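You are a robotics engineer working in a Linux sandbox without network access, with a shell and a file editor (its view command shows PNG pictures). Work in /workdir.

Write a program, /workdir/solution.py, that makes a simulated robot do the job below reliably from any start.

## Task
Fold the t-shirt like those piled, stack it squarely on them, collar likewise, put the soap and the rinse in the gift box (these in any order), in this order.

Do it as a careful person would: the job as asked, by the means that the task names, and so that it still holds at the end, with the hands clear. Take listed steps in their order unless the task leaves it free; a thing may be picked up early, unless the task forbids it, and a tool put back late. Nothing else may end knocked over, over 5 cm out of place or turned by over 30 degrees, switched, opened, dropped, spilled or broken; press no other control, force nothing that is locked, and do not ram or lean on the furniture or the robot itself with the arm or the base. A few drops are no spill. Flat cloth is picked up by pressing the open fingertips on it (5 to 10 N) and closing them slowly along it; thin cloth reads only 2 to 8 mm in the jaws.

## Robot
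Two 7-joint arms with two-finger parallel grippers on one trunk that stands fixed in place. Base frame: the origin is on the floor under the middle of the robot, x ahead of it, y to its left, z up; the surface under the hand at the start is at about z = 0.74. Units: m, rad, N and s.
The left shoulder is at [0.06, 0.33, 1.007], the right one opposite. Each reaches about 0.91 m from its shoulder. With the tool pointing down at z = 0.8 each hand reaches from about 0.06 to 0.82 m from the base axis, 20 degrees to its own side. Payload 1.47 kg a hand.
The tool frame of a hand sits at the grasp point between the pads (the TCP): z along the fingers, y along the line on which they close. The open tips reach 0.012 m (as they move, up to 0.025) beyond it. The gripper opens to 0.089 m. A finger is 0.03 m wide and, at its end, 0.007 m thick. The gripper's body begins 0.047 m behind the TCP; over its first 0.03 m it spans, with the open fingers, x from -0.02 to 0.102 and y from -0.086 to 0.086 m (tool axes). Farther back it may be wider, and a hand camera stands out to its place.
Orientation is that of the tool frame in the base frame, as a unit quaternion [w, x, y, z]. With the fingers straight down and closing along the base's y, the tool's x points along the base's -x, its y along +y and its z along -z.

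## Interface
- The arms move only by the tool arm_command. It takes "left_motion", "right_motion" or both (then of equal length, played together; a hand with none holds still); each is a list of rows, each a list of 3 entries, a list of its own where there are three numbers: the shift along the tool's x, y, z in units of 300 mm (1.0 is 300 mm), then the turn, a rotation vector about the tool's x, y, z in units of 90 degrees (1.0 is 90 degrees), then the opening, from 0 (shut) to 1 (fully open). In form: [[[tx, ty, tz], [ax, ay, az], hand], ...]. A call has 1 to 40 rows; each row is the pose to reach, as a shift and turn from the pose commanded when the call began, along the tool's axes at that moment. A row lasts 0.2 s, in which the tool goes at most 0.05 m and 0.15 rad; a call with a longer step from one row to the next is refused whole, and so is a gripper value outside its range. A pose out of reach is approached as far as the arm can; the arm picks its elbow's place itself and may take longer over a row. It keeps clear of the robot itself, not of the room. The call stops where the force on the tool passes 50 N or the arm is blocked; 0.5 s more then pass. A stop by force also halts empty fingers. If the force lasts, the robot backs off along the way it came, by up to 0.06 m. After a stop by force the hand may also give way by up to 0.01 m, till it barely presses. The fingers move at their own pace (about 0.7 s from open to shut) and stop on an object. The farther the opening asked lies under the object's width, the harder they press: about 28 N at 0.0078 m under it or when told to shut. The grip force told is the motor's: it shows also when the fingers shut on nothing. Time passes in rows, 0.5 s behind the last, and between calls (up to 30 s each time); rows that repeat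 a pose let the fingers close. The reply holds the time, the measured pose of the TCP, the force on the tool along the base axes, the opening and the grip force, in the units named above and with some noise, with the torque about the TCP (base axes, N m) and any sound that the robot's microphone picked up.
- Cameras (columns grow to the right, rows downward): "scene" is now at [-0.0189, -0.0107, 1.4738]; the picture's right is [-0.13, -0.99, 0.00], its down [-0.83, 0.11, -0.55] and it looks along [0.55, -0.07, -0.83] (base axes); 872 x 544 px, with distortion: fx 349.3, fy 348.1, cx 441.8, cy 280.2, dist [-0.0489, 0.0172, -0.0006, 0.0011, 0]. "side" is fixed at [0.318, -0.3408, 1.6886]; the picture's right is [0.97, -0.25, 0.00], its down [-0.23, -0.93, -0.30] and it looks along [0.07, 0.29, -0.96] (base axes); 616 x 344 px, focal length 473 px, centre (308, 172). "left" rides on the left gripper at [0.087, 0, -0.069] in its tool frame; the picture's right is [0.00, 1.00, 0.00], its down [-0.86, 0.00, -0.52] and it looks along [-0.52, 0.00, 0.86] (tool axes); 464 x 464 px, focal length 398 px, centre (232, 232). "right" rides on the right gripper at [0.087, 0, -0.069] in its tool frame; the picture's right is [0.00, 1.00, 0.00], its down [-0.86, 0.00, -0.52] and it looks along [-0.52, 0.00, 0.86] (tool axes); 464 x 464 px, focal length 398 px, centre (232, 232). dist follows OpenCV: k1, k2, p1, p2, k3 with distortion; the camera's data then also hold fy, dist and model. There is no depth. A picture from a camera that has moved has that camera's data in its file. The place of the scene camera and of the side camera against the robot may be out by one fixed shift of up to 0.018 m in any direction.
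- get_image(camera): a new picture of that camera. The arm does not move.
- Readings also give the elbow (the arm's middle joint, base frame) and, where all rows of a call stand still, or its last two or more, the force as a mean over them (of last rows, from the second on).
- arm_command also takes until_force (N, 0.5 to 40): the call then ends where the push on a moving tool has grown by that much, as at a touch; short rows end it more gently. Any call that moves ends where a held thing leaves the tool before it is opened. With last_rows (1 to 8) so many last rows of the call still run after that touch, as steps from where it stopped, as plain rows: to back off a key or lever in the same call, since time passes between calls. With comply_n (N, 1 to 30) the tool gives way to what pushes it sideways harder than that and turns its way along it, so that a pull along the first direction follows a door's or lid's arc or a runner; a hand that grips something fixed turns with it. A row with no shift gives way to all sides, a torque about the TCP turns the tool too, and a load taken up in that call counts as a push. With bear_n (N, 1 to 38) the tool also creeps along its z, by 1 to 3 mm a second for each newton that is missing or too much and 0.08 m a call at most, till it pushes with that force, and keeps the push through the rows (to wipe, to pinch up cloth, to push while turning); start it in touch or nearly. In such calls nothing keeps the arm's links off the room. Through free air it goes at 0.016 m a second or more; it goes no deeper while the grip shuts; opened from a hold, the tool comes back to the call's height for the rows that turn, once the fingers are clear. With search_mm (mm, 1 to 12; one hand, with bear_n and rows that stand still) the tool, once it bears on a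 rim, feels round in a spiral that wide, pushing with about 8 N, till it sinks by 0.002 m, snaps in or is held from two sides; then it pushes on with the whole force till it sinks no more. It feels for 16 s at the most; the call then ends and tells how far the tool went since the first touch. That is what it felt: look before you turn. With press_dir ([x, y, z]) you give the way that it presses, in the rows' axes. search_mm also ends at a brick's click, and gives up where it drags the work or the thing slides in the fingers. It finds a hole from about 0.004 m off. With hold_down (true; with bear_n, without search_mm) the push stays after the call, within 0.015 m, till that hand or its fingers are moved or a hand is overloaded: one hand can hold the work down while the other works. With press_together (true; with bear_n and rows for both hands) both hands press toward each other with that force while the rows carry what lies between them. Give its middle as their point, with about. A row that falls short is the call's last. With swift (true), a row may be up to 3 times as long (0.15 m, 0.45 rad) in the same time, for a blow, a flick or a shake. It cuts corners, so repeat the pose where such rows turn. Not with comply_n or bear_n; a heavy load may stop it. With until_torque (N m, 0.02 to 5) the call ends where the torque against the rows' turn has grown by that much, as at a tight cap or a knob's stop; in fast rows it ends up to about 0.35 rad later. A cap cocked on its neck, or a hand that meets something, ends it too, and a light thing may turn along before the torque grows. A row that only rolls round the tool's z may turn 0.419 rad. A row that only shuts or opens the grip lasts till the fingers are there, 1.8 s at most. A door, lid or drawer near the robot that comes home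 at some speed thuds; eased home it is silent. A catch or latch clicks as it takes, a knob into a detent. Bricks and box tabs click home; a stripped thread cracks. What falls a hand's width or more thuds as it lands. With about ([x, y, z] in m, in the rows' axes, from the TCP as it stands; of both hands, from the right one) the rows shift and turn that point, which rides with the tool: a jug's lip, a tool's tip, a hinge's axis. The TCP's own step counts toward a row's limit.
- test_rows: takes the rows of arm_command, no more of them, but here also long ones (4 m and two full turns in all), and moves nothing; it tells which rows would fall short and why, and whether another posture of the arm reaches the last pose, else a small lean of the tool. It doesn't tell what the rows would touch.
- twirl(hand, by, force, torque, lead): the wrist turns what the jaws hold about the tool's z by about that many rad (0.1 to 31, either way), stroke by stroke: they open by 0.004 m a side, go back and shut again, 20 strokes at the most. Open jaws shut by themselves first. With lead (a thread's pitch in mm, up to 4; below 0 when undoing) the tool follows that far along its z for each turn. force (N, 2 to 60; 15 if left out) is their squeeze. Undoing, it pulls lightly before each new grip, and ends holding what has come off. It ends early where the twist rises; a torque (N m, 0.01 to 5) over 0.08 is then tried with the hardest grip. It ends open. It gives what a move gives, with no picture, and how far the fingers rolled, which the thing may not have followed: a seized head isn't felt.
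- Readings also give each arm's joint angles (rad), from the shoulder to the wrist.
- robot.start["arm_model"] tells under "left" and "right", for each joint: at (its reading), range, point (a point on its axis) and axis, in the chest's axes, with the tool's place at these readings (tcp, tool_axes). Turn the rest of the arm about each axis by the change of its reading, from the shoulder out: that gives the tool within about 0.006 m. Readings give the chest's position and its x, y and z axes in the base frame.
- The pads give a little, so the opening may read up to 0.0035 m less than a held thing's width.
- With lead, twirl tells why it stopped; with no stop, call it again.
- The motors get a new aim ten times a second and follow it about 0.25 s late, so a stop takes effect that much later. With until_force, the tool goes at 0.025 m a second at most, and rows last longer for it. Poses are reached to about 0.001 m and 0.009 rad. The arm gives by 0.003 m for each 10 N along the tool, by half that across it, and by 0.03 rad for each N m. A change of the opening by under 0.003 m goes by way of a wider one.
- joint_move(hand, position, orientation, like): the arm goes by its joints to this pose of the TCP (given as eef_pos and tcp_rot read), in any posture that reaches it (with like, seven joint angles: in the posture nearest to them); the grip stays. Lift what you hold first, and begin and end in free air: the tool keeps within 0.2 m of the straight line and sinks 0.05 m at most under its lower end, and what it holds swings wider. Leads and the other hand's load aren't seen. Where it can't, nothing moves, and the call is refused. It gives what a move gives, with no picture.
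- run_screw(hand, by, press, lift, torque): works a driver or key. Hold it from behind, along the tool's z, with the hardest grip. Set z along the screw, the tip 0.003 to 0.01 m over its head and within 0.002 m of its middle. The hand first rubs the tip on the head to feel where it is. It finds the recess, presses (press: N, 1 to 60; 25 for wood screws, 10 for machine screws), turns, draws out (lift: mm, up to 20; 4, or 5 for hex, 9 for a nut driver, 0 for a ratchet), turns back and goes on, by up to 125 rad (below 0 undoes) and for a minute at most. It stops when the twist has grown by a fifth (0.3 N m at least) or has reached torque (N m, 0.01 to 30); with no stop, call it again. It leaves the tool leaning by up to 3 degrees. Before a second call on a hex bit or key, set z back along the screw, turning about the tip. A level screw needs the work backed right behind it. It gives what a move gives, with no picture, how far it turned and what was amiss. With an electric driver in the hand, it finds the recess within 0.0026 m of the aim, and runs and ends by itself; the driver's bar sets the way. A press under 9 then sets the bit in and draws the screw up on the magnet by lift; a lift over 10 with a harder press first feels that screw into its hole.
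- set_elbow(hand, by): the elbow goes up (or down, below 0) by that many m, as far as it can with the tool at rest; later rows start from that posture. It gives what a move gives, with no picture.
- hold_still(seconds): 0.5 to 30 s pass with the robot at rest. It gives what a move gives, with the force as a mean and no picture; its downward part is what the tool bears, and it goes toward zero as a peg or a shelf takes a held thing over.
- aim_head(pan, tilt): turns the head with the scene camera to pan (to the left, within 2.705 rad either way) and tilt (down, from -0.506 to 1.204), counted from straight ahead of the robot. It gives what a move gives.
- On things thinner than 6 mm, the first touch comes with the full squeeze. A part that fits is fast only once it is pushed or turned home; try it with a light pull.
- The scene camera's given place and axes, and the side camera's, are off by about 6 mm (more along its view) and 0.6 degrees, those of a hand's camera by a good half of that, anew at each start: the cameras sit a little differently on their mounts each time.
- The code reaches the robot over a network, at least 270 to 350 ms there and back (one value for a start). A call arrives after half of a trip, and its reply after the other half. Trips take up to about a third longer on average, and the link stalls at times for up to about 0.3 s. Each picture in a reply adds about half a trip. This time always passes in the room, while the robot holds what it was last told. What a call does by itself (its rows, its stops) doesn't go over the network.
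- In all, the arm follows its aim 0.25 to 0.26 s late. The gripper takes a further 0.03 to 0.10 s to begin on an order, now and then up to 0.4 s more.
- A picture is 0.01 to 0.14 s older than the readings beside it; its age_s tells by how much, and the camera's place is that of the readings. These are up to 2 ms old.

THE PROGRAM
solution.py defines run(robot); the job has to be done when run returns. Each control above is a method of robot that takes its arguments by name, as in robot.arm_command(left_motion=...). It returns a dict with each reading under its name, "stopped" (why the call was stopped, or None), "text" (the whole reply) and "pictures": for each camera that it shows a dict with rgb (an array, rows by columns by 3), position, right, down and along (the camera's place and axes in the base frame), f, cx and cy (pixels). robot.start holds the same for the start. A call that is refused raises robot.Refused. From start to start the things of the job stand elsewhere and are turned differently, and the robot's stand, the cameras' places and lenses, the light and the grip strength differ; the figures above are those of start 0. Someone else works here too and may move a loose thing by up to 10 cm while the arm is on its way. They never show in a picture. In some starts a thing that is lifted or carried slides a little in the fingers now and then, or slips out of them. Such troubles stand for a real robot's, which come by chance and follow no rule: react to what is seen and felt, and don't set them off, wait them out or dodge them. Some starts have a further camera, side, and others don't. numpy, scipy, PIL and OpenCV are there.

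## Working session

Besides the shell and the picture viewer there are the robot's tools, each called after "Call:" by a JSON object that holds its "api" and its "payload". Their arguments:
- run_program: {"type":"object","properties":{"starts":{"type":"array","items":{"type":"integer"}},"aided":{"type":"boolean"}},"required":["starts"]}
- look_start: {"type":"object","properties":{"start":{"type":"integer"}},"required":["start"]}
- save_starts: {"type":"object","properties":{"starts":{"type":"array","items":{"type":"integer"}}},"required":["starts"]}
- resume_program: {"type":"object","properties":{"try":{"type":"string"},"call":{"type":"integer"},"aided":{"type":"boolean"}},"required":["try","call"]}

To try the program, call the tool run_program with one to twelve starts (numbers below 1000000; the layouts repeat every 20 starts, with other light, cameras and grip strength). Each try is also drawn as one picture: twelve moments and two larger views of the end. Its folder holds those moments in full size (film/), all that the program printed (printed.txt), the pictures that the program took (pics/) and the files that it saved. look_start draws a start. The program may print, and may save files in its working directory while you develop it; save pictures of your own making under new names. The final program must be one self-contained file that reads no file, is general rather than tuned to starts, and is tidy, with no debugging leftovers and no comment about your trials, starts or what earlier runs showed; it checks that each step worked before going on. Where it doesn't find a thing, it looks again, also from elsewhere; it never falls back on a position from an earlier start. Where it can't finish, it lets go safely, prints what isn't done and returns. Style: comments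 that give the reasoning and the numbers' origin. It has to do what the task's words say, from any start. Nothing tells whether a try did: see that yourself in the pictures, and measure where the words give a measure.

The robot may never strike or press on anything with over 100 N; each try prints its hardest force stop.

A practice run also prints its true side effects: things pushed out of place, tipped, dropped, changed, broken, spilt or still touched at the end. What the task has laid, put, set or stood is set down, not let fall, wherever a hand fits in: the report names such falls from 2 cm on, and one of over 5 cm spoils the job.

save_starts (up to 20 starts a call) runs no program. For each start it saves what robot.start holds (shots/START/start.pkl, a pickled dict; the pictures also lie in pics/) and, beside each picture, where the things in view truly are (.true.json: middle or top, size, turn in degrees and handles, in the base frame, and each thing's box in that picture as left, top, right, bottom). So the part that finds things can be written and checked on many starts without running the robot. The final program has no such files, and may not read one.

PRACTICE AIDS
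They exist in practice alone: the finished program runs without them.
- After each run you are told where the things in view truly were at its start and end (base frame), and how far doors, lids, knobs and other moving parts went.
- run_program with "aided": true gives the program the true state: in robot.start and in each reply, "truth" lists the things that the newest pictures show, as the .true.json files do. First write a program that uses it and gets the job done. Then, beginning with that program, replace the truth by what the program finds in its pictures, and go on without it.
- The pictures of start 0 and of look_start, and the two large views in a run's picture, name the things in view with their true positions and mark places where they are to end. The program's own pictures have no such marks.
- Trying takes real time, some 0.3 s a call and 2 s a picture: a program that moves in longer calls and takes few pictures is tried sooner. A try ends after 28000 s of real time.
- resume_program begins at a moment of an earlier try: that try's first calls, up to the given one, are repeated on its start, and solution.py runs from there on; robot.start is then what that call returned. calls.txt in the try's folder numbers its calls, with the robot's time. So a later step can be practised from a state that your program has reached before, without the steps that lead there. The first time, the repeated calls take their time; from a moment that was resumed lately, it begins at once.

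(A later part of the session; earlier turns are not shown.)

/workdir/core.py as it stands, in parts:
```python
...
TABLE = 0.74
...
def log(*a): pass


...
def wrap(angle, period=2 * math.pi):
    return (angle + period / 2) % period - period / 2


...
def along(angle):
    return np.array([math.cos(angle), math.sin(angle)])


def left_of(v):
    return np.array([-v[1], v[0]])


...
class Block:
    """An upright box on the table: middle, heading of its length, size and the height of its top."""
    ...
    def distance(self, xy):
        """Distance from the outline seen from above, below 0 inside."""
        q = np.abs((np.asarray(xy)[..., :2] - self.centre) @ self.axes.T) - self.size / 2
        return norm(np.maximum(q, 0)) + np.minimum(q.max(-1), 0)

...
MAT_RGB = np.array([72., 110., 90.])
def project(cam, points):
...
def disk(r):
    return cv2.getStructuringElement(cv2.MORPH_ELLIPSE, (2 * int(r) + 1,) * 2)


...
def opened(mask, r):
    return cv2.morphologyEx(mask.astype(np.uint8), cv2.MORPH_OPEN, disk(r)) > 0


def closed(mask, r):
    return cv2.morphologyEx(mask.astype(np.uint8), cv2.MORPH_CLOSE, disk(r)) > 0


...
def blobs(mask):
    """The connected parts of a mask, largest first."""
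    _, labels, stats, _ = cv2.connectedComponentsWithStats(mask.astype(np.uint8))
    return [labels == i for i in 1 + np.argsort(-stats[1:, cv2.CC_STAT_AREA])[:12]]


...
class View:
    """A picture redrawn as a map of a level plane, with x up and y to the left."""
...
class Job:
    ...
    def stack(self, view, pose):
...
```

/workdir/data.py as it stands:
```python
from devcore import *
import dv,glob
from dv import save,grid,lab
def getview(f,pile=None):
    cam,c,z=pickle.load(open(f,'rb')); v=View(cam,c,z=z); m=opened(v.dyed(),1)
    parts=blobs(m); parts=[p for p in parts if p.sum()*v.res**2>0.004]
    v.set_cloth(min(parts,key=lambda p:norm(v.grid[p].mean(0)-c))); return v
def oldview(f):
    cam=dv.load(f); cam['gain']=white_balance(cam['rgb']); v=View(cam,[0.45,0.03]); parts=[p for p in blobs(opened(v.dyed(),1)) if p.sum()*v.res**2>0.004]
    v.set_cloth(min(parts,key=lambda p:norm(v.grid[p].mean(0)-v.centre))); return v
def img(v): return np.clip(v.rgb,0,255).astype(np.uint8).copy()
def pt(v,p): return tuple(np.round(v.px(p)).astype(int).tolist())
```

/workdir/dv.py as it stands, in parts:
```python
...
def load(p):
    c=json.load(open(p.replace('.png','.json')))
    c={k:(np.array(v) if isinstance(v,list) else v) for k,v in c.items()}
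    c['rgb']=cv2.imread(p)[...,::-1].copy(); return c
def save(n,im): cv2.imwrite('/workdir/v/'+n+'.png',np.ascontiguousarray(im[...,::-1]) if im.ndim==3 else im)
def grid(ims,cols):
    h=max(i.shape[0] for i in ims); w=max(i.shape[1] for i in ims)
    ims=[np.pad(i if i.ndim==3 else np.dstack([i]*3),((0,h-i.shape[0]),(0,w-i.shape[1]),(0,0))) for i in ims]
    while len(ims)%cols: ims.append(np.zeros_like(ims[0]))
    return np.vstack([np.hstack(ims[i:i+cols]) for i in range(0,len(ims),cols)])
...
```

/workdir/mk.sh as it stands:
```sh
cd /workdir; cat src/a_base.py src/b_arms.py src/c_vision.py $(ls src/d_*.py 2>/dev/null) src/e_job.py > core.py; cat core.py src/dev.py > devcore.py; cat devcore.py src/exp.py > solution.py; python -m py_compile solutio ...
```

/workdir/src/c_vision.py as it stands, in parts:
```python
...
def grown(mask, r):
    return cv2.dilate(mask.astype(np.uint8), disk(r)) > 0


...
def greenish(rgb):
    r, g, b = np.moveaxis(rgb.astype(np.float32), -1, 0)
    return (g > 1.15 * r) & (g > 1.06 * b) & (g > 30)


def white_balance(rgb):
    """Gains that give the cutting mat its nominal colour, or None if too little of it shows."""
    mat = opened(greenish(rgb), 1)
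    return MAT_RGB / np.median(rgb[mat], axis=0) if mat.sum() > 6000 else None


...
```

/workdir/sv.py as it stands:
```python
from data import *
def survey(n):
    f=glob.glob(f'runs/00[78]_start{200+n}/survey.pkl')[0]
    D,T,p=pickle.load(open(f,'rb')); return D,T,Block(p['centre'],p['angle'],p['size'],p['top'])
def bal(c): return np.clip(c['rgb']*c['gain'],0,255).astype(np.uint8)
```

View /workdir/v/a.png

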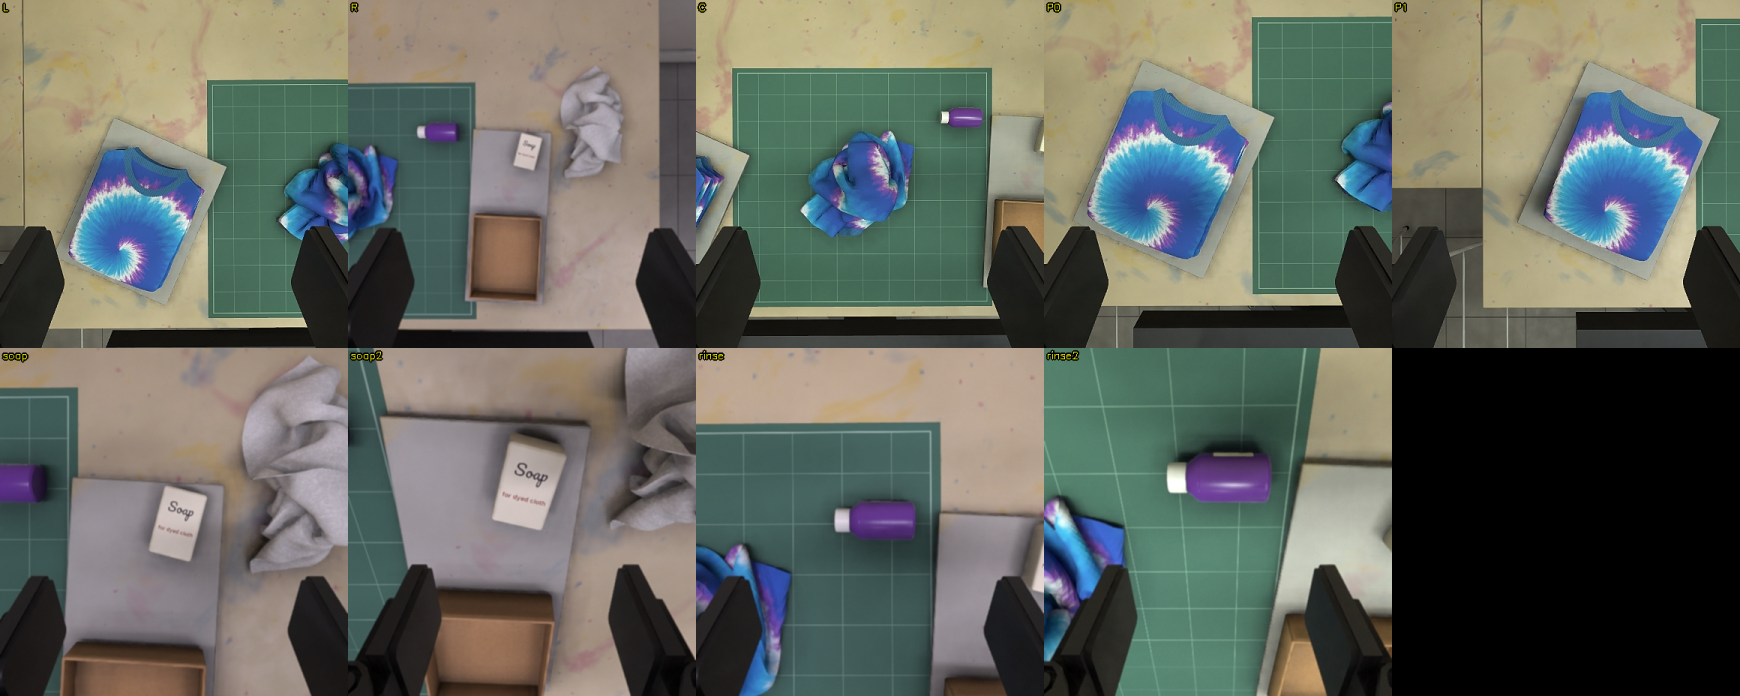

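View /workdir/v/b.png

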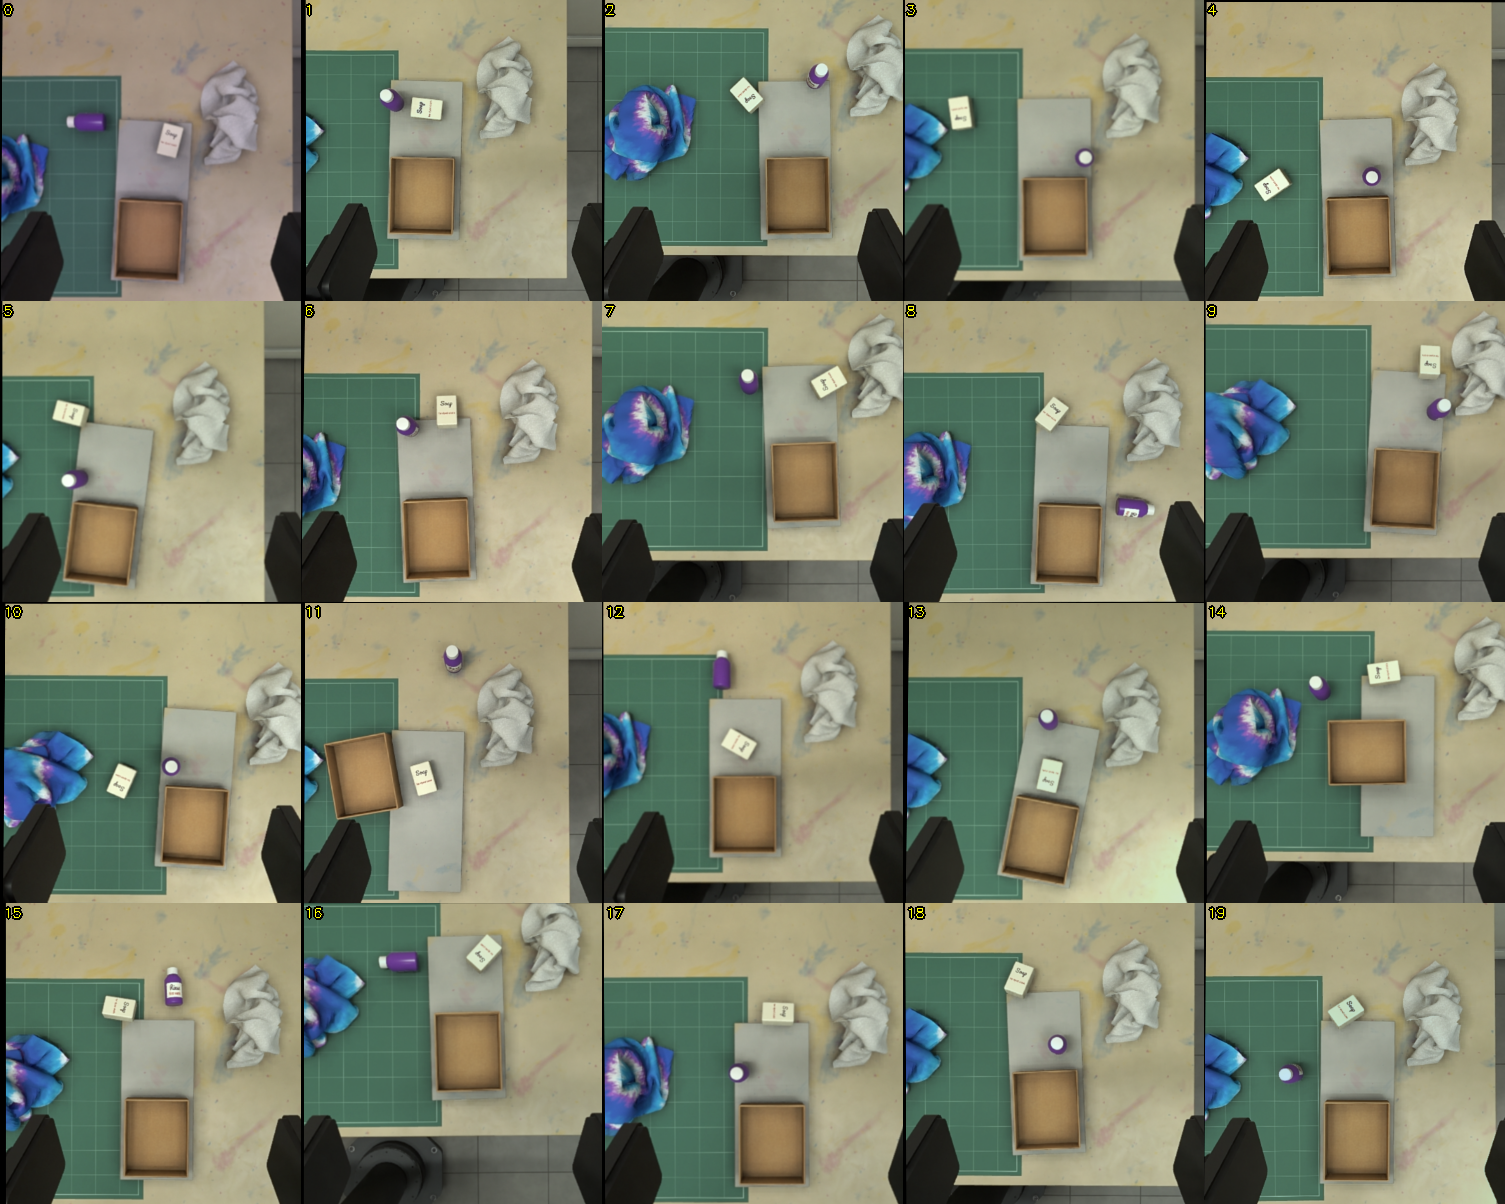

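```bash
cd /workdir; python - <<'E'
from sv import *
R=[]
for n in range(20):
    D,T,p=survey(n)
    for k in ('head','C','R'):
        c=D[k]; rgb=c['rgb'].astype(np.float32); r,g,b=np.moveaxis(rgb,-1,0)
        m=opened((g>1.2*r)&(b<1.12*g)&(g>30),2); R.append([*np.median(rgb[m],0),m.sum()])
R=np.array(R); print('g',np.percentile(R[:,1],[0,10,50,90,100]),'g/r',np.percentile(R[:,1]/R[:,0],[0,10,50,90,100]),'b/g',np.percentile(R[:,2]/R[:,1],[0,10,50,90,100]),R[:,3].min())
ims=[]
def wb(c):
    rgb=c['rgb'].astype(np.float32); r,g,b=np.moveaxis(rgb,-1,0)
    m=opened((g>1.2*r)&(b<1.12*g)&(g>30),2); return MAT_RGB/np.median(rgb[m],0)
for key in ('soap','rinse'):
  for n in range(20):
    D,T,p=survey(n); c=D[key]; c['gain']=wb(D['R']); t=T[key]
    v=View(c,t['centre'],half=0.08,z=t['centre'][2]+0.012,res=0.001); im=img(v); cv2.drawMarker(im,(80,80),(255,0,0),0,8); ims.append(lab(im,f"{n} {t['tilt']} {t['yaw']:.0f}"))
save('a',grid(ims,10))
E
```

```text
g [ 76.   91.9 107.5 117.1 125. ] g/r [1.28205128 1.32074639 1.38271605 1.42578358 1.57377049] b/g [0.73043478 0.77405882 0.80701754 0.86496711 0.96703297] 18474.0
```

View /workdir/v/a.png

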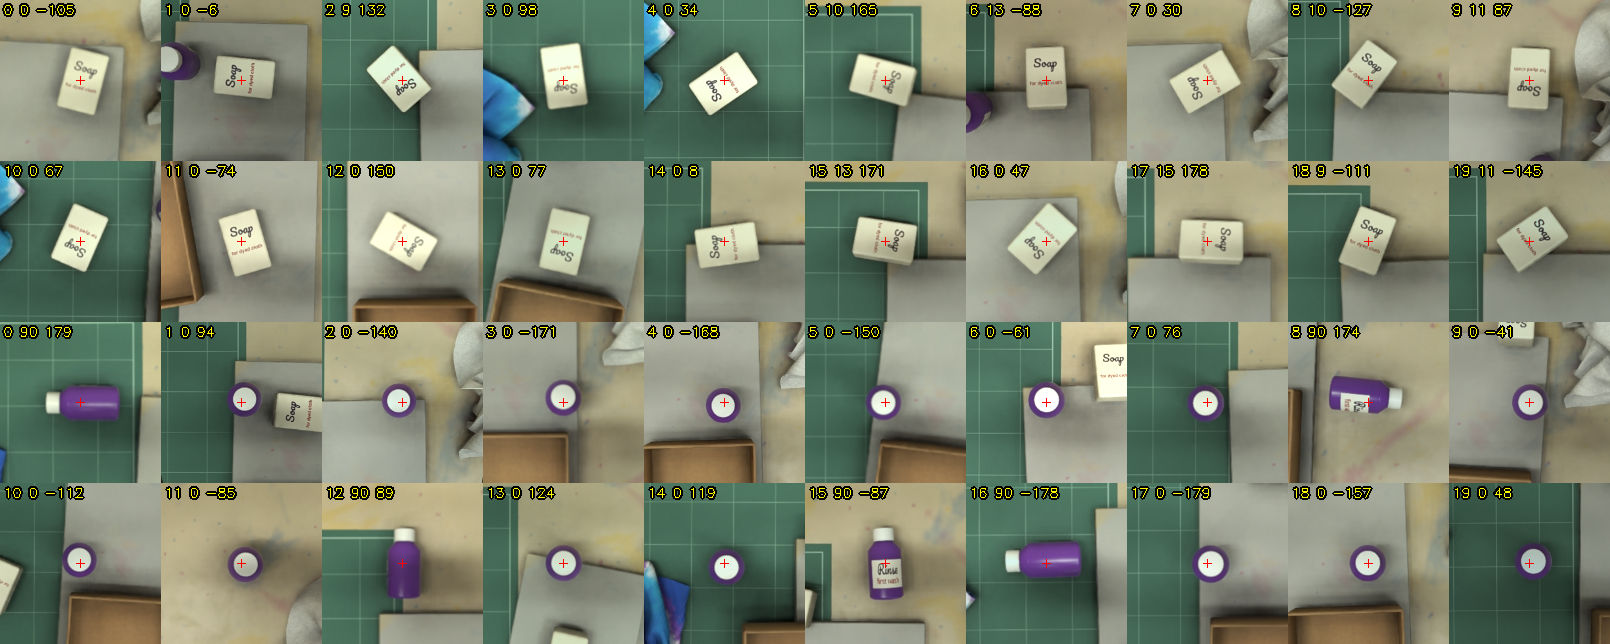

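```bash
cd /workdir; python - <<'E'
import re
s=open('src/c_vision.py').read()
s=s.replace("return (g > 1.15 * r) & (g > 1.06 * b) & (g > 30)","return (g > 1.18 * r) & (g < 1.9 * r) & (b < 1.1 * g) & (g > 30)").replace("mat = opened(greenish(rgb), 1)","mat = opened(greenish(rgb), 2)")
open('src/c_vision.py','w').write(s)
E
cat > src/d_things.py <<'E'
# ---------------------------------------------------------------- the other things

SOAP = np.array([0.062, 0.040])
SOAP_TOP, RIM = TABLE + 0.030, TABLE + 0.044
BOTTLE_WIDTH, BOTTLE_LENGTH, BOTTLE_BODY = 0.036, 0.073, 0.058


def rectangle(points, top):
    """The smallest Block round the points, its length first."""
    centre, size, degrees = cv2.minAreaRect(np.asarray(points, np.float32))
    return Block(centre, math.radians(degrees + 90 * (size[1] > size[0])), sorted(size, reverse=True), top)


def cut_off(view, mask):
    """Whether a finger or the picture's border may hide a part of the mask."""
    return (grown(mask, 2) & ~view.seen).any() or mask.sum() != mask[1:-1, 1:-1].sum()


def find_soap(cam, centre, half):
    """The soap is no brighter than the table in shade, but all four edges step down and its print is dark."""
    view = View(cam, centre, half, SOAP_TOP, 0.001 if half < 0.2 else 0.002)
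    light = np.log(view.rgb[..., 1] + 10)
    k = -view.res * np.arange(-round(0.044 / view.res), round(0.044 / view.res) + 1)
    grid = np.stack(np.meshgrid(k, k, indexing='ij'), -1)
    ends, best = SOAP / 2, (0, None, 0)

    def mean_over(local, middle, reach):
        weights = np.clip((reach - np.abs(local - middle)) / view.res + 0.5, 0, 1).prod(-1)
        return (weights / weights.sum()).astype(np.float32)

    for angle in np.arange(0, math.pi, 50 * view.res):
        local = grid @ np.array([along(angle), left_of(along(angle))]).T
        steps = []
        for normal in np.array([[1, 0], [-1, 0], [0, 1], [0, -1]]):
            reach = np.where(normal, 0.002, ends - 0.004)
            steps.append(mean_over(local, normal * (ends - 0.002), reach) - mean_over(local, normal * (ends + 0.002), reach))
        steps = [np.clip(cv2.filter2D(light, -1, kernel), -1, 0.3) for kernel in steps]
        score = np.min(steps, 0) + np.mean(steps, 0)
        best = max(best, (float((score * PALE(view)).max()), np.argmax(score * PALE(view)), angle), key=lambda b: b[0])
    return Block(view.grid.reshape(-1, 2)[best[1]], best[2], SOAP, SOAP_TOP), best[0]
def PALE(view): return 1
E
sh mk.sh; cat >> sv.py <<'E'
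def survey(n):
    f=glob.glob(f'runs/00[78]_start{200+n}/survey.pkl')[0]
    D,T,p=pickle.load(open(f,'rb')); G={}
    for k,c in D.items():
        cam='scene' if k=='head' else 'left' if k in('L','C','P0','P1') else 'right'
        g=white_balance(c['rgb'])
        if g is not None: G[cam]=g
        c['gain']=G[cam]
    return D,T,Block(p['centre'],p['angle'],p['size'],p['top'])
E
python - <<'E'
from sv import *
for n in range(20):
    D,T,p=survey(n); t=T['soap']; c=np.array(t['centre'][:2]); out=[]
    for k,ce,h in (('R',(0.5,-0.33),0.33),('soap',c+0.01,0.14),('soap2',c+0.01,0.14)):
        t0=time.time(); b,s=find_soap(D[k],ce,h); out.append(f"{np.round((b.centre-c)*1000)} {math.degrees(wrap(b.angle-math.radians(t['yaw']+90),math.pi)):5.1f} s={s:.2f} {time.time()-t0:.1f}s")
    v=View(D['rinse'],T['rinse']['centre'],0.03,0.77,0.001); m=opened(v.green<0.6,1)
    vb=View(D['R'],T['gift boxT']['top'],0.05,0.77); vt=View(D['R'],(0.38,-0.50),0.04)
    print(n,*out,'| rinse',np.round([np.median(v.red[m]),np.median(v.green[m])],2),'box',np.round([np.median(vb.red),np.median(vb.green)],2),'table',np.round([np.median(vt.red),np.median(vt.green)],2),sep='  ')
E
```

```text
0  [-1. -3.]  -4.6 s=0.60 0.7s  [ 1. -2.]  -4.6 s=0.60 0.9s  [-1. -1.]  -4.6 s=0.60 0.9s  | rinse  [0.76 0.46]  box  [1.88 1.5 ]  table  [1.28 1.24]
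1  [ 2. -4.]  -3.8 s=0.60 0.7s  [ 3. -2.]  -3.8 s=0.60 0.9s  [10. 89.] -63.9 s=0.50 1.0s  | rinse  [0.76 0.49]  box  [1.82 1.48]  table  [1.22 1.19]
2  [-3.  4.] -13.4 s=0.60 0.7s  [2. 4.] -13.4 s=0.60 0.9s  [4. 3.] -13.4 s=0.60 0.9s  | rinse  [0.8  0.53]  box  [1.86 1.5 ]  table  [1.21 1.19]
3  [ 5. -3.]  -8.0 s=0.60 0.6s  [6. 1.]  -8.0 s=0.60 0.9s  [11.  1.]  -8.0 s=0.60 0.9s  | rinse  [0.81 0.5 ]  box  [1.85 1.48]  table  [1.26 1.22]
4  [ 0. -3.]  -9.4 s=0.60 0.7s  [-2.  2.] -12.3 s=0.60 0.9s  [58. 77.]  78.9 s=0.60 0.9s  | rinse  [0.81 0.51]  box  [1.89 1.51]  table  [1.25 1.2 ]
5  [0. 3.]  10.9 s=0.54 0.7s  [3. 3.] -12.0 s=0.60 0.9s  [5. 3.] -14.8 s=0.60 0.9s  | rinse  [0.77 0.5 ]  box  [1.85 1.49]  table  [1.23 1.2 ]
6  [ 4. -0.] -10.1 s=0.41 0.6s  [3. 2.]  -2.0 s=0.60 0.8s  [-46. 110.]  23.8 s=0.60 0.9s  | rinse  [0.76 0.49]  box  [1.91 1.5 ]  table  [1.25 1.19]
7  [-2.  4.]  -5.4 s=0.60 0.6s  [0. 3.]  -5.4 s=0.60 0.9s  [-1.  3.]  -2.5 s=0.60 0.9s  | rinse  [0.75 0.5 ]  box  [1.86 1.49]  table  [1.24 1.2 ]
8  [8. 6.]  -5.5 s=0.60 0.6s  [6. 4.] -11.2 s=0.60 0.8s  [8. 4.]  -5.5 s=0.60 0.9s  | rinse  [0.74 0.44]  box  [1.81 1.47]  table  [1.21 1.17]
9  [-2.  2.]   0.6 s=0.34 0.6s  [2. 1.]   3.0 s=0.60 0.9s  [ 2. -2.]  -2.2 s=0.60 1.0s  | rinse  [0.8  0.52]  box  [1.86 1.48]  table  [1.26 1.2 ]
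10  [ 8. -2.] -13.8 s=0.60 0.7s  [4. 2.] -13.8 s=0.60 0.9s  [62. 75.] -22.4 s=0.60 0.9s  | rinse  [0.77 0.48]  box  [1.87 1.49]  table  [1.25 1.21]
11  [-3. -5.]   1.2 s=0.60 0.6s  [-2. -4.]  -7.4 s=0.60 0.9s  [-1. -4.]  -4.5 s=0.60 1.0s  | rinse  [0.84 0.56]  box  [1.88 1.49]  table  [1.28 1.22]
12  [-1. -2.]   3.0 s=0.56 0.7s  [ 0. -2.]  -5.6 s=0.57 0.9s  [-2. -2.]  -2.7 s=0.53 0.9s  | rinse  [0.76 0.44]  box  [1.93 1.52]  table  [1.27 1.22]
13  [-2. -0.]  -0.8 s=0.60 0.6s  [ 0. -1.]  -6.6 s=0.60 0.9s  [-2.  0.]  -6.6 s=0.60 0.8s  | rinse  [0.79 0.52]  box  [1.81 1.49]  table  [1.23 1.21]
14  [-4. -3.]  -0.6 s=0.60 0.6s  [-3. -1.]  -6.3 s=0.60 0.9s  [-4. -1.]  -3.5 s=0.60 0.9s  | rinse  [0.77 0.5 ]  box  [1.84 1.49]  table  [1.24 1.2 ]
15  [-3. -1.] -12.2 s=0.55 0.6s  [1. 2.] -12.2 s=0.60 0.8s  [1. 3.] -12.2 s=0.60 0.9s  | rinse  [0.75 0.45]  box  [1.88 1.5 ]  table  [1.26 1.21]
16  [7. 7.]   0.5 s=0.60 0.6s  [4. 5.]  -2.4 s=0.60 0.9s  [3. 4.]   0.5 s=0.60 1.0s  | rinse  [0.75 0.45]  box  [1.83 1.49]  table  [1.2  1.19]
17  [-113.  313.] -47.9 s=0.54 0.7s  [ 0. -3.]  -4.9 s=0.60 1.0s  [ 3. -2.]  -2.1 s=0.58 0.9s  | rinse  [0.74 0.47]  box  [1.84 1.48]  table  [1.24 1.21]
18  [2. 0.]   7.2 s=0.54 0.7s  [1. 2.] -10.0 s=0.60 1.0s  [2. 1.]  -7.2 s=0.60 1.0s  | rinse  [0.78 0.5 ]  box  [1.84 1.5 ]  table  [1.22 1.2 ]
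19  [ 4. -0.]  -4.7 s=0.57 0.7s  [ 3. -3.]  -7.5 s=0.60 1.0s  [ 6. -3.]  -1.8 s=0.60 1.0s  | rinse  [0.74 0.48]  box  [1.81 1.48]  table  [1.2  1.19]
```

```bash
cd /workdir; cat > src/d_things.py <<'E'
# ---------------------------------------------------------------- the other things

SOAP = np.array([0.062, 0.040])
SOAP_TOP, RIM = TABLE + 0.030, TABLE + 0.044
BOTTLE_WIDTH, BOTTLE_LENGTH, BOTTLE_BODY = 0.036, 0.073, 0.058


def rectangle(points, top):
    """The smallest Block round the points, its length first."""
    centre, size, degrees = cv2.minAreaRect(np.asarray(points, np.float32))
    return Block(centre, math.radians(degrees + 90 * (size[1] > size[0])), sorted(size, reverse=True), top)


def cut_off(view, mask):
    """Whether a finger or the picture's border may hide a part of the mask."""
    return (grown(mask, 3) & ~view.seen).sum() > 30 or mask.sum() != mask[1:-1, 1:-1].sum()


def find_soap(cam, centre, half):
    """In shade the soap is no brighter than the table, but all four edges step down and its print is dark."""
    view = View(cam, centre, half, SOAP_TOP, 0.001 if half < 0.2 else 0.002)
    light = np.log(view.rgb[..., 1] + 10)
    pale = (view.green > 0.9) & (view.red > 0.85) & (view.red < 1.6) & (view.rgb[..., 1] > 60)
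    allowed = cv2.blur(pale.astype(np.float32), (round(0.03 / view.res),) * 2) > 0.9
    k = -view.res * np.arange(-round(0.044 / view.res), round(0.044 / view.res) + 1)
    grid = np.stack(np.meshgrid(k, k, indexing='ij'), -1)
    ends, found = SOAP / 2, []
    for angle in np.arange(0, math.pi, 60 * view.res):
        local = grid @ np.array([along(angle), left_of(along(angle))]).T

        def mean_over(middle, reach):
            weights = np.clip((reach - np.abs(local - middle)) / view.res + 0.5, 0, 1).prod(-1)
            return cv2.filter2D(light, -1, (weights / weights.sum()).astype(np.float32))
        inner, outer = (np.array([mean_over(normal * (ends + off), np.where(normal, 0.0015, ends - 0.004))
                                  for normal in np.array([[1, 0], [-1, 0], [0, 1], [0, -1]])]) for off in (-0.0025, 0.002))
        steps = np.tanh((inner - outer) / 0.4)
        ink = np.minimum(inner.mean(0) - mean_over(0, [0.018, 0.012]), 0.08)
        score = (steps.min(0) + steps.mean(0) + 4 * ink - 2 * np.ptp(inner, axis=0)) * allowed
        found.append((score.max(), score.argmax(), angle))
    score, at, angle = max(found)
    return Block(view.grid.reshape(-1, 2)[at], angle, SOAP, SOAP_TOP), score


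def find_rinse(cam, centre, half):
    """The bottle is a deeper purple than the dye. From above it is round standing and long lying."""
    view = View(cam, centre, half, TABLE + 0.03, 0.001 if half < 0.2 else 0.002)
    cell = 0.002 / view.res
    purple = opened(view.seen & (view.green < 0.72) & (view.red - view.green > 0.16) & (view.red < 1.1), cell)
    blue = view.seen & (view.red < 0.55) & (view.green < 0.95)
    found = []
    for part in blobs(closed(purple, 7 * cell)):
        body = rectangle(view.grid[part], 0)
        near = body.distance(view.grid) < 0.008
        found.append((body.size, blue[near].mean(), body, part))
    return found, view
E
sh mk.sh; python - <<'E'
from sv import *
for n in range(20):
    D,T,p=survey(n); t=T['soap']; c=np.array(t['centre'][:2]); out=[]
    for k,ce,h in (('R',(0.5,-0.33),0.33),('soap',c+0.01,0.14),('soap2',c+0.01,0.14),('head',(0.5,-0.3),0.35)):
        t0=time.time(); b,s=find_soap(D[k],ce,h); out.append(f"{np.round((b.centre-c)*1000)} {math.degrees(wrap(b.angle-math.radians(t['yaw']+90),math.pi)):3.0f} s={s:.2f}")
    # false score with the soap painted out
    F=[]
    for k,ce,h in (('R',(0.5,-0.33),0.33),('L',(0.5,0.33),0.33),('C',(0.5,0),0.33),('rinse',T['rinse']['centre'],0.14)):
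        cam=dict(D[k]); im=cam['rgb'].copy(); u=project(cam,np.array(t['centre'])); r=int(0.03*398/(cam['position'][2]-0.76)); cv2.circle(im,tuple(np.clip(u,-9999,9999).astype(int).tolist()),r,(20,60,40),-1); cam['rgb']=im
        F.append(round(float(find_soap(cam,ce,h)[1]),2))
    print(n,*out,F,sep='  ')
for n in range(20):
    D,T,p=survey(n); t=T['rinse']; c=np.array(t['centre'][:2]); out=[]
    for k,ce,h in (('R',(0.5,-0.33),0.33),('rinse',c+0.01,0.14)):
        f,v=find_rinse(D[k],ce,h); out.append([f"{np.round((b.centre-c)*1000)} {np.round(s*1000)} {bl:.2f}"+(f" {math.degrees(wrap(b.angle-math.radians(t['yaw']+90),math.pi)):.0f}" if t['tilt'] else '') for s,bl,b,_ in f if s[1]>0.015])
    print(n,t['tilt'],*out)
E
```

```text
0  [-1. -3.]   0 s=1.34  [ 0. -2.]   0 s=1.73  [-2. -2.]   0 s=1.27  [3. 1.]   0 s=1.04  [0.4, 0.55, 0.59, 0.49]
1  [ 2. -4.]  -1 s=1.68  [ 3. -3.]  -1 s=1.40  [ 1. -3.]   2 s=0.86  [ 26. -22.]  -1 s=1.23  [0.54, 0.45, 0.41, 0.33]
2  [-3.  4.]  -1 s=0.85  [2. 4.]  -4 s=0.75  [1. 3.]  -8 s=0.87  [-7.  4.]   6 s=0.65  [0.51, 0.52, 0.53, 0.6]
3  [ 3. -3.]  -1 s=1.46  [5. 0.]  -1 s=1.00  [7. 0.]  -1 s=0.92  [7. 3.]  -1 s=1.62  [0.47, 0.53, 0.46, 0.41]
4  [-2. -3.]  -0 s=1.69  [-3.  1.]  -4 s=0.72  [-1.  1.]   3 s=0.69  [0. 5.]  -0 s=1.51  [0.49, 0.54, 0.47, 0.5]
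5  [198. 101.]  14 s=0.45  [1. 3.]  -3 s=1.60  [1. 3.]  -3 s=1.41  [ 8. -7.]   8 s=1.38  [0.45, 0.48, 0.49, 0.23]
6  [4. 2.]  -3 s=0.70  [3. 1.]   1 s=1.67  [4. 1.]   1 s=1.19  [ -80. -140.] -58 s=0.50  [0.46, 0.52, 0.54, 0.44]
7  [-2.  2.]  -3 s=1.57  [-1.  2.]   0 s=1.84  [-2.  2.]   0 s=1.51  [ 12. -22.]   4 s=1.53  [0.47, 0.56, 0.47, 0.39]
8  [8. 6.]   1 s=1.05  [7. 4.]  -2 s=1.68  [7. 4.]   1 s=1.22  [ -80. -194.] -19 s=0.38  [0.58, 0.44, 0.46, 0.43]
9  [ 102. -164.] -88 s=0.48  [2. 0.]  -2 s=1.60  [3. 0.]   2 s=1.24  [-94. -76.] -60 s=0.47  [0.48, 0.52, 0.58, 0.56]
10  [ 6. -2.]   1 s=1.10  [ 128. -110.] -71 s=0.39  [150. 150.]  22 s=-0.00  [0. 8.]   1 s=1.39  [0.46, 0.42, 0.45, 0.27]
11  [-3. -5.]  -2 s=1.36  [-1. -4.]   1 s=1.52  [-3. -3.]   1 s=1.56  [-3.  1.]  -2 s=1.27  [0.43, 0.48, 0.55, 0.45]
12  [-1. -2.]   2 s=1.21  [ 0. -1.]   2 s=0.98  [-2. -2.]  -2 s=0.87  [ 15. -12.]   2 s=1.40  [0.44, 0.61, 0.63, 0.46]
13  [-2. -0.]  -2 s=1.49  [ 0. -1.]   1 s=1.73  [-2. -1.]   1 s=1.63  [  4. -20.]  -2 s=1.47  [0.46, 0.48, 0.56, 0.48]
14  [-4. -5.]  -2 s=1.50  [-3. -3.]   2 s=1.63  [-5. -2.]  -2 s=1.45  [22. -9.]  -2 s=0.94  [0.48, 0.52, 0.58, 0.2]
15  [-1. -1.]  -5 s=0.87  [2. 1.]  -2 s=1.60  [1. 1.]   2 s=1.59  [-111. -243.]  36 s=0.45  [0.47, 0.46, 0.61, 0.45]
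16  [7. 7.]   1 s=1.71  [3. 5.]   1 s=1.69  [3. 3.]   1 s=1.04  [-1. -9.]   1 s=1.06  [0.46, 0.51, 0.66, 0.32]
17  [ 1. -5.]   1 s=0.90  [ 1. -4.]  -2 s=1.57  [ 3. -3.]  -2 s=1.38  [ -93. -147.]  36 s=0.46  [0.47, 0.46, 0.6, 0.45]
18  [2. 0.]  -1 s=0.92  [1. 1.]  -1 s=1.75  [2. 1.]  -1 s=1.19  [-104. -214.] -49 s=0.48  [0.44, 0.53, 0.48, 0.41]
19  [ 4. -0.]  -1 s=1.54  [ 4. -3.]  -1 s=1.84  [ 4. -3.]  -1 s=1.59  [ -96. -158.]  13 s=0.42  [0.52, 0.63, 0.47, 0.25]
0 90 ['[ -4. -13.] [58. 30.] 0.00 1'] ['[-1. -9.] [58. 32.] 0.00 1']
1 0 ['[-2. -8.] [33. 32.] 0.00'] ['[1. 1.] [37. 27.] 0.00']
2 0 ['[-78. 330.] [97. 59.] 0.45', '[-1.  4.] [34. 25.] 0.00'] ['[1. 4.] [36. 35.] 0.00']
3 0 [] ['[-4.  3.] [38. 19.] 0.00']
4 0 ['[-4.  2.] [32. 32.] 0.00'] ['[-4.  2.] [37. 36.] 0.00']
5 0 ['[-0. -4.] [34. 29.] 0.00'] ['[-1. -0.] [37. 31.] 0.00']
6 0 ['[1. 1.] [35. 21.] 0.00', '[-81. 190.] [70. 17.] 0.44'] ['[2. 1.] [39. 36.] 0.00']
7 0 ['[-71. 200.] [98. 63.] 0.44', '[-8.  3.] [34. 28.] 0.00'] ['[-1.  3.] [37. 35.] 0.00']
8 90 ['[11. 13.] [58. 31.] 0.00 1', '[ 81. 442.] [101.  54.] 0.37 -67'] ['[7. 9.] [59. 32.] 0.00 -0']
9 0 ['[-2.  3.] [35. 31.] 0.00', '[-10. 372.] [42. 16.] 0.35', '[-84. 457.] [28. 17.] 0.25'] ['[-1.  2.] [38. 34.] 0.00']
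10 0 ['[ -3. 244.] [36. 16.] 0.40', '[-2.  8.] [34. 17.] 0.00'] ['[2. 2.] [38. 34.] 0.00']
11 0 ['[-5. -4.] [34. 21.] 0.00'] ['[-10.  -2.] [36. 19.] 0.00']
12 90 ['[-13.  -5.] [56. 30.] 0.00 1', '[-160.  214.] [90. 44.] 0.41 1'] ['[-6. -1.] [55. 31.] 0.00 1']
13 0 ['[-7. -2.] [33. 22.] 0.00'] ['[-4.  2.] [39. 28.] 0.00']
14 0 ['[-67. 119.] [96. 62.] 0.44', '[-12.  -8.] [33. 30.] 0.00'] ['[-4. -3.] [36. 34.] 0.00', '[-62. 112.] [91. 45.] 0.36']
15 90 ['[-179.  300.] [50. 18.] 0.40 -3', '[11.  0.] [30. 15.] 0.00 -89'] ['[13.  1.] [30. 18.] 0.00 87']
16 90 ['[3. 1.] [58. 34.] 0.00 -2', '[-55. 174.] [42. 17.] 0.32 -88'] ['[ 4. -4.] [61. 33.] 0.00 0']
17 0 ['[-14. 242.] [104.  56.] 0.35', '[  1. 192.] [81. 18.] 0.46', '[ -3. -12.] [34. 18.] 0.00'] ['[-2. -3.] [40. 36.] 0.00']
18 0 ['[-8. -1.] [35. 18.] 0.00'] ['[-1.  2.] [39. 37.] 0.00']
19 0 ['[ 1. -4.] [34. 25.] 0.00'] ['[ 2. -4.] [36. 36.] 0.00']
```

```bash
cd /workdir; python - <<'E'
s=open('src/d_things.py').read()
a=s.index('def find_soap')
s=s[:a]+'''def find_soap(cam, centre, half):
    """In shade the soap is no brighter than the table, but all four edges step down, and it bears print."""
    view = View(cam, centre, half, SOAP_TOP, 0.001 if half < 0.2 else 0.002)
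    light = np.log(view.rgb[..., 1] + 10)
    strokes = cv2.morphologyEx(light, cv2.MORPH_BLACKHAT, disk(0.004 / view.res))
    pale = (view.green > 0.8) & (view.red > 0.8) & (view.red < 1.65) & (view.rgb[..., 1] > 55)
    allowed = cv2.blur(pale.astype(np.float32), (round(0.03 / view.res),) * 2) > 0.9
    k = -view.res * np.arange(-round(0.044 / view.res), round(0.044 / view.res) + 1)
    grid = np.stack(np.meshgrid(k, k, indexing='ij'), -1)
    ends, found = SOAP / 2, []
    for angle in np.arange(0, math.pi, 60 * view.res):
        local = grid @ np.array([along(angle), left_of(along(angle))]).T

        def zone(middle, reach):
            weights = np.clip((reach - np.abs(local - middle)) / view.res + 0.5, 0, 1).prod(-1)
            return (weights / weights.sum()).astype(np.float32)
        inner, outer = (np.array([zone(normal * (ends + off), np.where(normal, 0.0015, ends - 0.004))
                                  for normal in np.array([[1, 0], [-1, 0], [0, 1], [0, -1]])]) for off in (-0.0025, 0.002))
        steps = np.tanh(np.array([cv2.filter2D(light, -1, kernel) for kernel in inner - outer]) / 0.4)
        ink = cv2.filter2D(strokes, -1, zone(0, [0.018, 0.012]) - 2 * inner.mean(0))
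        score = (steps.min(0) + steps.mean(0) + 12 * np.minimum(ink, 0.05)) * allowed
        found.append((score.max(), score.argmax(), angle))
    score, at, angle = max(found)
    return Block(view.grid.reshape(-1, 2)[at], angle, SOAP, SOAP_TOP), score


def find_rinse(cam, centre, half):
    """The bottle is purple with no blue beside it. From above it is round standing and long lying."""
    view = View(cam, centre, half, TABLE + 0.03, 0.001 if half < 0.2 else 0.002)
    mm = 0.001 / view.res
    blue = opened(view.seen & (view.red < 0.6) & (view.green < 0.95) & (view.green > view.red), 2 * mm)
    purple = opened((view.green < 0.8) & (view.red - view.green > 0.1) & (view.red < 1.15) & (view.rgb[..., 2] > 30), 1)
    purple &= ~grown(blue, 12 * mm)
    found = []
    for part in blobs(grown(purple, 15 * mm)):
        body = rectangle(view.grid[part & purple], 0)
        found.append((body.size, (part & purple).sum() * view.res ** 2, body, part))
    return found, view
'''
open('src/d_things.py','w').write(s)
E
sh mk.sh; cat > t8.py <<'E'
from sv import *
for n in range(20):
    D,T,p=survey(n); t=T['soap']; c=np.array(t['centre'][:2]); out=[]
    for k,ce,h in (('R',(0.5,-0.33),0.33),('soap',c+0.01,0.14),('soap2',c+0.01,0.14),('head',(0.5,-0.3),0.35)):
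        t0=time.time(); b,s=find_soap(D[k],ce,h); out.append(f"{np.round((b.centre-c)*1000)} {math.degrees(wrap(b.angle-math.radians(t['yaw']+90),math.pi)):3.0f} s={s:.2f}")
    F=[]
    for k,ce,h in (('R',(0.5,-0.33),0.33),('L',(0.5,0.33),0.33),('C',(0.5,0),0.33),('rinse',T['rinse']['centre'],0.14)):
        cam=dict(D[k]); im=cam['rgb'].copy(); u=project(cam,np.array(t['centre'])); r=int(0.03*398/(cam['position'][2]-0.76)); cv2.circle(im,tuple(np.clip(u,-9999,9999).astype(int).tolist()),r,(20,60,40),-1); cam['rgb']=im
        F.append(round(float(find_soap(cam,ce,h)[1]),2))
    print(n,*out,F,sep='  ')
E
python t8.py; python - <<'E'
from sv import *
for n in range(20):
    D,T,p=survey(n); t=T['rinse']; c=np.array(t['centre'][:2]); out=[]
    for k,ce,h in (('R',(0.5,-0.33),0.33),('rinse',c+0.01,0.14),('L',(0.5,0.33),0.33)):
        f,v=find_rinse(D[k],ce,h); out.append([f"{np.round((b.centre-c)*1000)} {np.round(s*1000)} {bl*1e4:.1f}"+(f" {math.degrees(wrap(b.angle-math.radians(t['yaw']+90),math.pi)):.0f}" if t['tilt'] else '') for s,bl,b,_ in f if s[1]>0.008])
    print(n,t['tilt'],*out)
E
```

```text
0  [-1. -3.]   0 s=2.15  [-1. -3.]   0 s=2.34  [-1. -2.]   0 s=2.17  [3. 1.]   0 s=1.52  [1.15, 1.01, 1.13, 0.76]
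1  [ 2. -4.]  -1 s=2.29  [ 3. -3.]  -1 s=2.32  [ 4. -3.]  -1 s=1.95  [ 26. -22.]  -1 s=1.83  [0.81, 1.14, 1.3, 0.59]
2  [-3.  4.]   6 s=2.27  [1. 4.]  -4 s=2.44  [2. 2.]  -8 s=2.42  [-7.  4.]   6 s=1.80  [0.95, 1.13, 1.11, 1.04]
3  [ 3. -5.]  -1 s=2.44  [ 4. -1.]  -1 s=2.54  [9. 0.]  -1 s=2.52  [7. 3.]  -1 s=2.30  [1.14, 1.08, 1.01, 0.8]
4  [-2. -3.]  -0 s=2.50  [-3.  1.]  -0 s=2.40  [0. 1.]   3 s=2.42  [0. 5.]  -0 s=2.23  [1.17, 1.09, 1.22, 0.83]
5  [0. 3.]   8 s=1.96  [1. 3.]   1 s=2.55  [1. 3.]  -3 s=2.39  [ 8. -7.]   8 s=2.01  [0.96, 1.0, 1.16, 0.73]
6  [4. 2.]  -3 s=1.66  [3. 1.]   1 s=2.30  [4. 1.]   1 s=1.86  [20.  2.]  12 s=1.12  [1.07, 0.98, 1.27, 0.51]
7  [-2.  2.]  -3 s=2.26  [-2.  2.]   0 s=2.29  [-2.  2.]   0 s=2.15  [ 12. -22.]   4 s=1.84  [1.07, 1.14, 1.13, 0.53]
8  [8. 6.]   1 s=2.12  [7. 4.]  -2 s=2.32  [8. 4.]  -2 s=2.30  [10. -8.]  -5 s=1.27  [1.34, 1.25, 1.28, 0.99]
9  [-2.  0.]   3 s=1.45  [2. 0.]  -2 s=2.25  [3. 0.]   2 s=1.98  [2. 4.]  10 s=1.05  [0.96, 1.07, 0.96, 0.89]
10  [ 6. -2.]   1 s=2.53  [3. 0.]   1 s=2.38  [7. 1.]   1 s=2.44  [0. 8.]   1 s=2.26  [1.21, 1.13, 1.0, 0.61]
11  [-3. -5.]  -2 s=2.15  [-1. -4.]   1 s=2.33  [-2. -4.]   1 s=2.25  [-3.  1.]  -2 s=1.95  [0.92, 1.06, 1.27, 1.1]
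12  [-1. -2.]   2 s=2.06  [ 0. -2.]  -2 s=2.10  [ 0. -3.]  -2 s=2.02  [ 15. -12.]   2 s=1.84  [1.08, 1.14, 1.03, 0.84]
13  [-2. -0.]  -2 s=2.20  [-1. -1.]   1 s=2.38  [ 0. -1.]   1 s=2.36  [  4. -20.]  -2 s=1.93  [1.09, 1.02, 1.07, 1.05]
14  [-6. -5.]  -2 s=2.22  [-4. -2.]   2 s=2.37  [-5. -2.]  -2 s=2.21  [22. -7.]  -2 s=1.49  [0.86, 1.24, 0.94, 0.57]
15  [ 1. -1.]   2 s=2.02  [1. 1.]   2 s=2.48  [2. 1.]  -2 s=2.47  [3. 7.]   8 s=1.35  [1.18, 1.22, 1.11, 0.82]
16  [7. 7.]   1 s=2.10  [3. 5.]   1 s=2.22  [3. 3.]   1 s=2.02  [-1. -9.]   1 s=1.64  [1.03, 1.21, 0.95, 0.64]
17  [ 3. -5.]   1 s=1.67  [ 0. -4.]  -2 s=2.13  [ 3. -3.]  -2 s=1.99  [ 9. -9.]   8 s=1.16  [1.19, 1.19, 1.32, 0.96]
18  [2. 0.]  -1 s=2.03  [1. 1.]  -1 s=2.39  [2. 2.]  -1 s=2.18  [ 18. -10.]  -8 s=1.18  [0.79, 0.9, 0.96, 0.67]
19  [ 4. -0.]  -1 s=2.07  [ 3. -3.]  -1 s=2.36  [ 4. -3.]  -1 s=2.24  [  6. -10.]  -1 s=1.26  [1.02, 0.99, 1.12, 0.66]
0 90 ['[ -3. -13.] [58. 32.] 18.8 1'] ['[-0. -9.] [58. 33.] 18.8 1'] ['[-111.  627.] [72. 17.] 3.3 28', '[-251.  571.] [66. 15.] 1.0 77', '[-148.  202.] [27.  9.] 1.3 -83']
1 0 ['[-0. -7.] [37. 34.] 8.7'] ['[ 3. -3.] [37. 36.] 5.6'] ['[-139.  707.] [73. 16.] 3.2', '[-189.  562.] [67. 15.] 1.1']
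2 0 ['[-1.  4.] [35. 27.] 6.1', '[-70. 348.] [46. 10.] 0.8'] ['[1. 4.] [37. 36.] 5.5'] ['[-129.  704.] [89. 22.] 4.2', '[-222.  586.] [64. 14.] 1.5', '[-243.  705.] [34.  8.] 1.5', '[-91. 550.] [34.  9.] 1.6']
3 0 ['[2. 5.] [35. 19.] 3.1'] ['[5. 0.] [38. 37.] 5.3'] ['[  0. 385.] [77. 32.] 3.3', '[-16. 860.] [61. 15.] 2.8', '[-133.  765.] [60. 13.] 0.7']
4 0 ['[-4.  2.] [34. 34.] 5.4'] ['[-4.  1.] [37. 37.] 5.9'] ['[-41. 376.] [78. 52.] 4.4', '[-59. 750.] [72. 16.] 3.1', '[-119.  611.] [65. 15.] 1.0', '[ 16. 617.] [30.  8.] 0.8']
5 0 ['[-0. -2.] [36. 33.] 8.0'] ['[-1.  3.] [37. 37.] 5.3'] ['[-19. 719.] [71. 16.] 2.8', '[-19. 257.] [66. 17.] 1.0', '[-149.  640.] [64. 12.] 0.8']
6 0 ['[3. 1.] [35. 27.] 5.6'] ['[ 2. -0.] [39. 39.] 6.2'] ['[-99. 697.] [70. 17.] 3.0', '[-135.  247.] [27.  9.] 1.3']
7 0 ['[-8.  3.] [35. 31.] 7.2', '[-94. 205.] [54. 11.] 1.0'] ['[-1.  2.] [37. 37.] 5.4'] ['[-88. 699.] [69. 17.] 3.0', '[-200.  596.] [64. 13.] 0.8']
8 90 ['[11. 13.] [58. 32.] 13.8 1', '[ 75. 443.] [76. 34.] 3.5 -62'] ['[7. 9.] [59. 33.] 13.2 0'] ['[ 88. 896.] [72. 17.] 3.9 33', '[-55. 841.] [65. 14.] 1.2 77']
9 0 ['[-0.  2.] [36. 36.] 8.5', '[ -9. 376.] [24.  8.] 1.0'] ['[-0. -1.] [38. 38.] 5.9'] ['[-54. 742.] [88. 24.] 4.7', '[-182.  660.] [65. 14.] 1.2', '[-69. 582.] [31.  9.] 1.7']
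10 0 ['[2. 1.] [34. 34.] 4.5', '[ -3. 250.] [20.  8.] 0.9'] ['[3. 1.] [37. 36.] 5.6'] ['[-69. 695.] [73. 17.] 3.6', '[-155.  572.] [62. 16.] 1.3', '[-22. 548.] [33.  9.] 1.5']
11 0 ['[-4. -3.] [34. 26.] 5.8'] ['[-1. -4.] [36. 35.] 4.8'] ['[-269.  797.] [70. 16.] 2.9', '[-401.  722.] [63. 14.] 1.0', '[-252.  396.] [54. 11.] 1.0']
12 90 ['[-13.  -4.] [60. 32.] 19.0 1'] ['[-7. -1.] [57. 31.] 17.2 1'] ['[-239.  708.] [72. 15.] 3.2 -43', '[-199.  278.] [24.  8.] 1.0 1']
13 0 ['[-7. -1.] [35. 26.] 5.2'] ['[-0.  0.] [38. 37.] 5.6'] ['[-139.  324.] [78. 35.] 3.0', '[-144.  719.] [73. 16.] 3.2', '[-245.  605.] [61. 14.] 1.0']
14 0 ['[-10.  -9.] [34. 32.] 7.4', '[-90. 124.] [50.  9.] 0.8'] ['[-4. -2.] [37. 36.] 5.3', '[-59. 143.] [52. 21.] 1.4'] ['[-99. 511.] [69. 17.] 3.7', '[-214.  409.] [64. 16.] 1.4', '[-212.  532.] [43.  9.] 1.8', '[-89. 350.] [32. 11.] 1.7']
15 90 ['[-11.  -1.] [58. 32.] 8.9 -3'] ['[-7.  0.] [59. 33.] 9.4 0'] ['[-225.  723.] [71. 15.] 3.0 -39', '[-330.  610.] [56. 10.] 0.8 -3', '[-198.  573.] [34.  9.] 1.6 71']
16 90 ['[2. 0.] [60. 36.] 20.4 2'] ['[ 4. -4.] [61. 34.] 19.2 -2'] ['[-139.  643.] [72. 16.] 3.5 67', '[-209.  507.] [67. 16.] 1.1 -67']
17 0 ['[-23. 242.] [78. 35.] 4.3', '[-1. -9.] [36. 25.] 4.2'] ['[-1. -3.] [40. 39.] 6.1'] ['[-62. 635.] [71. 16.] 3.0', '[-103.  492.] [64. 15.] 1.0']
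18 0 ['[-3. -1.] [36. 28.] 4.3'] ['[-0.  1.] [38. 38.] 6.0'] ['[-23. 732.] [69. 17.] 3.1', '[-22. 354.] [50. 10.] 1.0']
19 0 ['[ 1. -3.] [34. 31.] 5.8'] ['[ 2. -4.] [38. 37.] 5.8'] ['[-44. 604.] [71. 17.] 3.3', '[-157.  507.] [60. 14.] 0.8', '[-23. 223.] [53. 10.] 1.1', '[-75. 233.] [44.  9.] 1.2']
```

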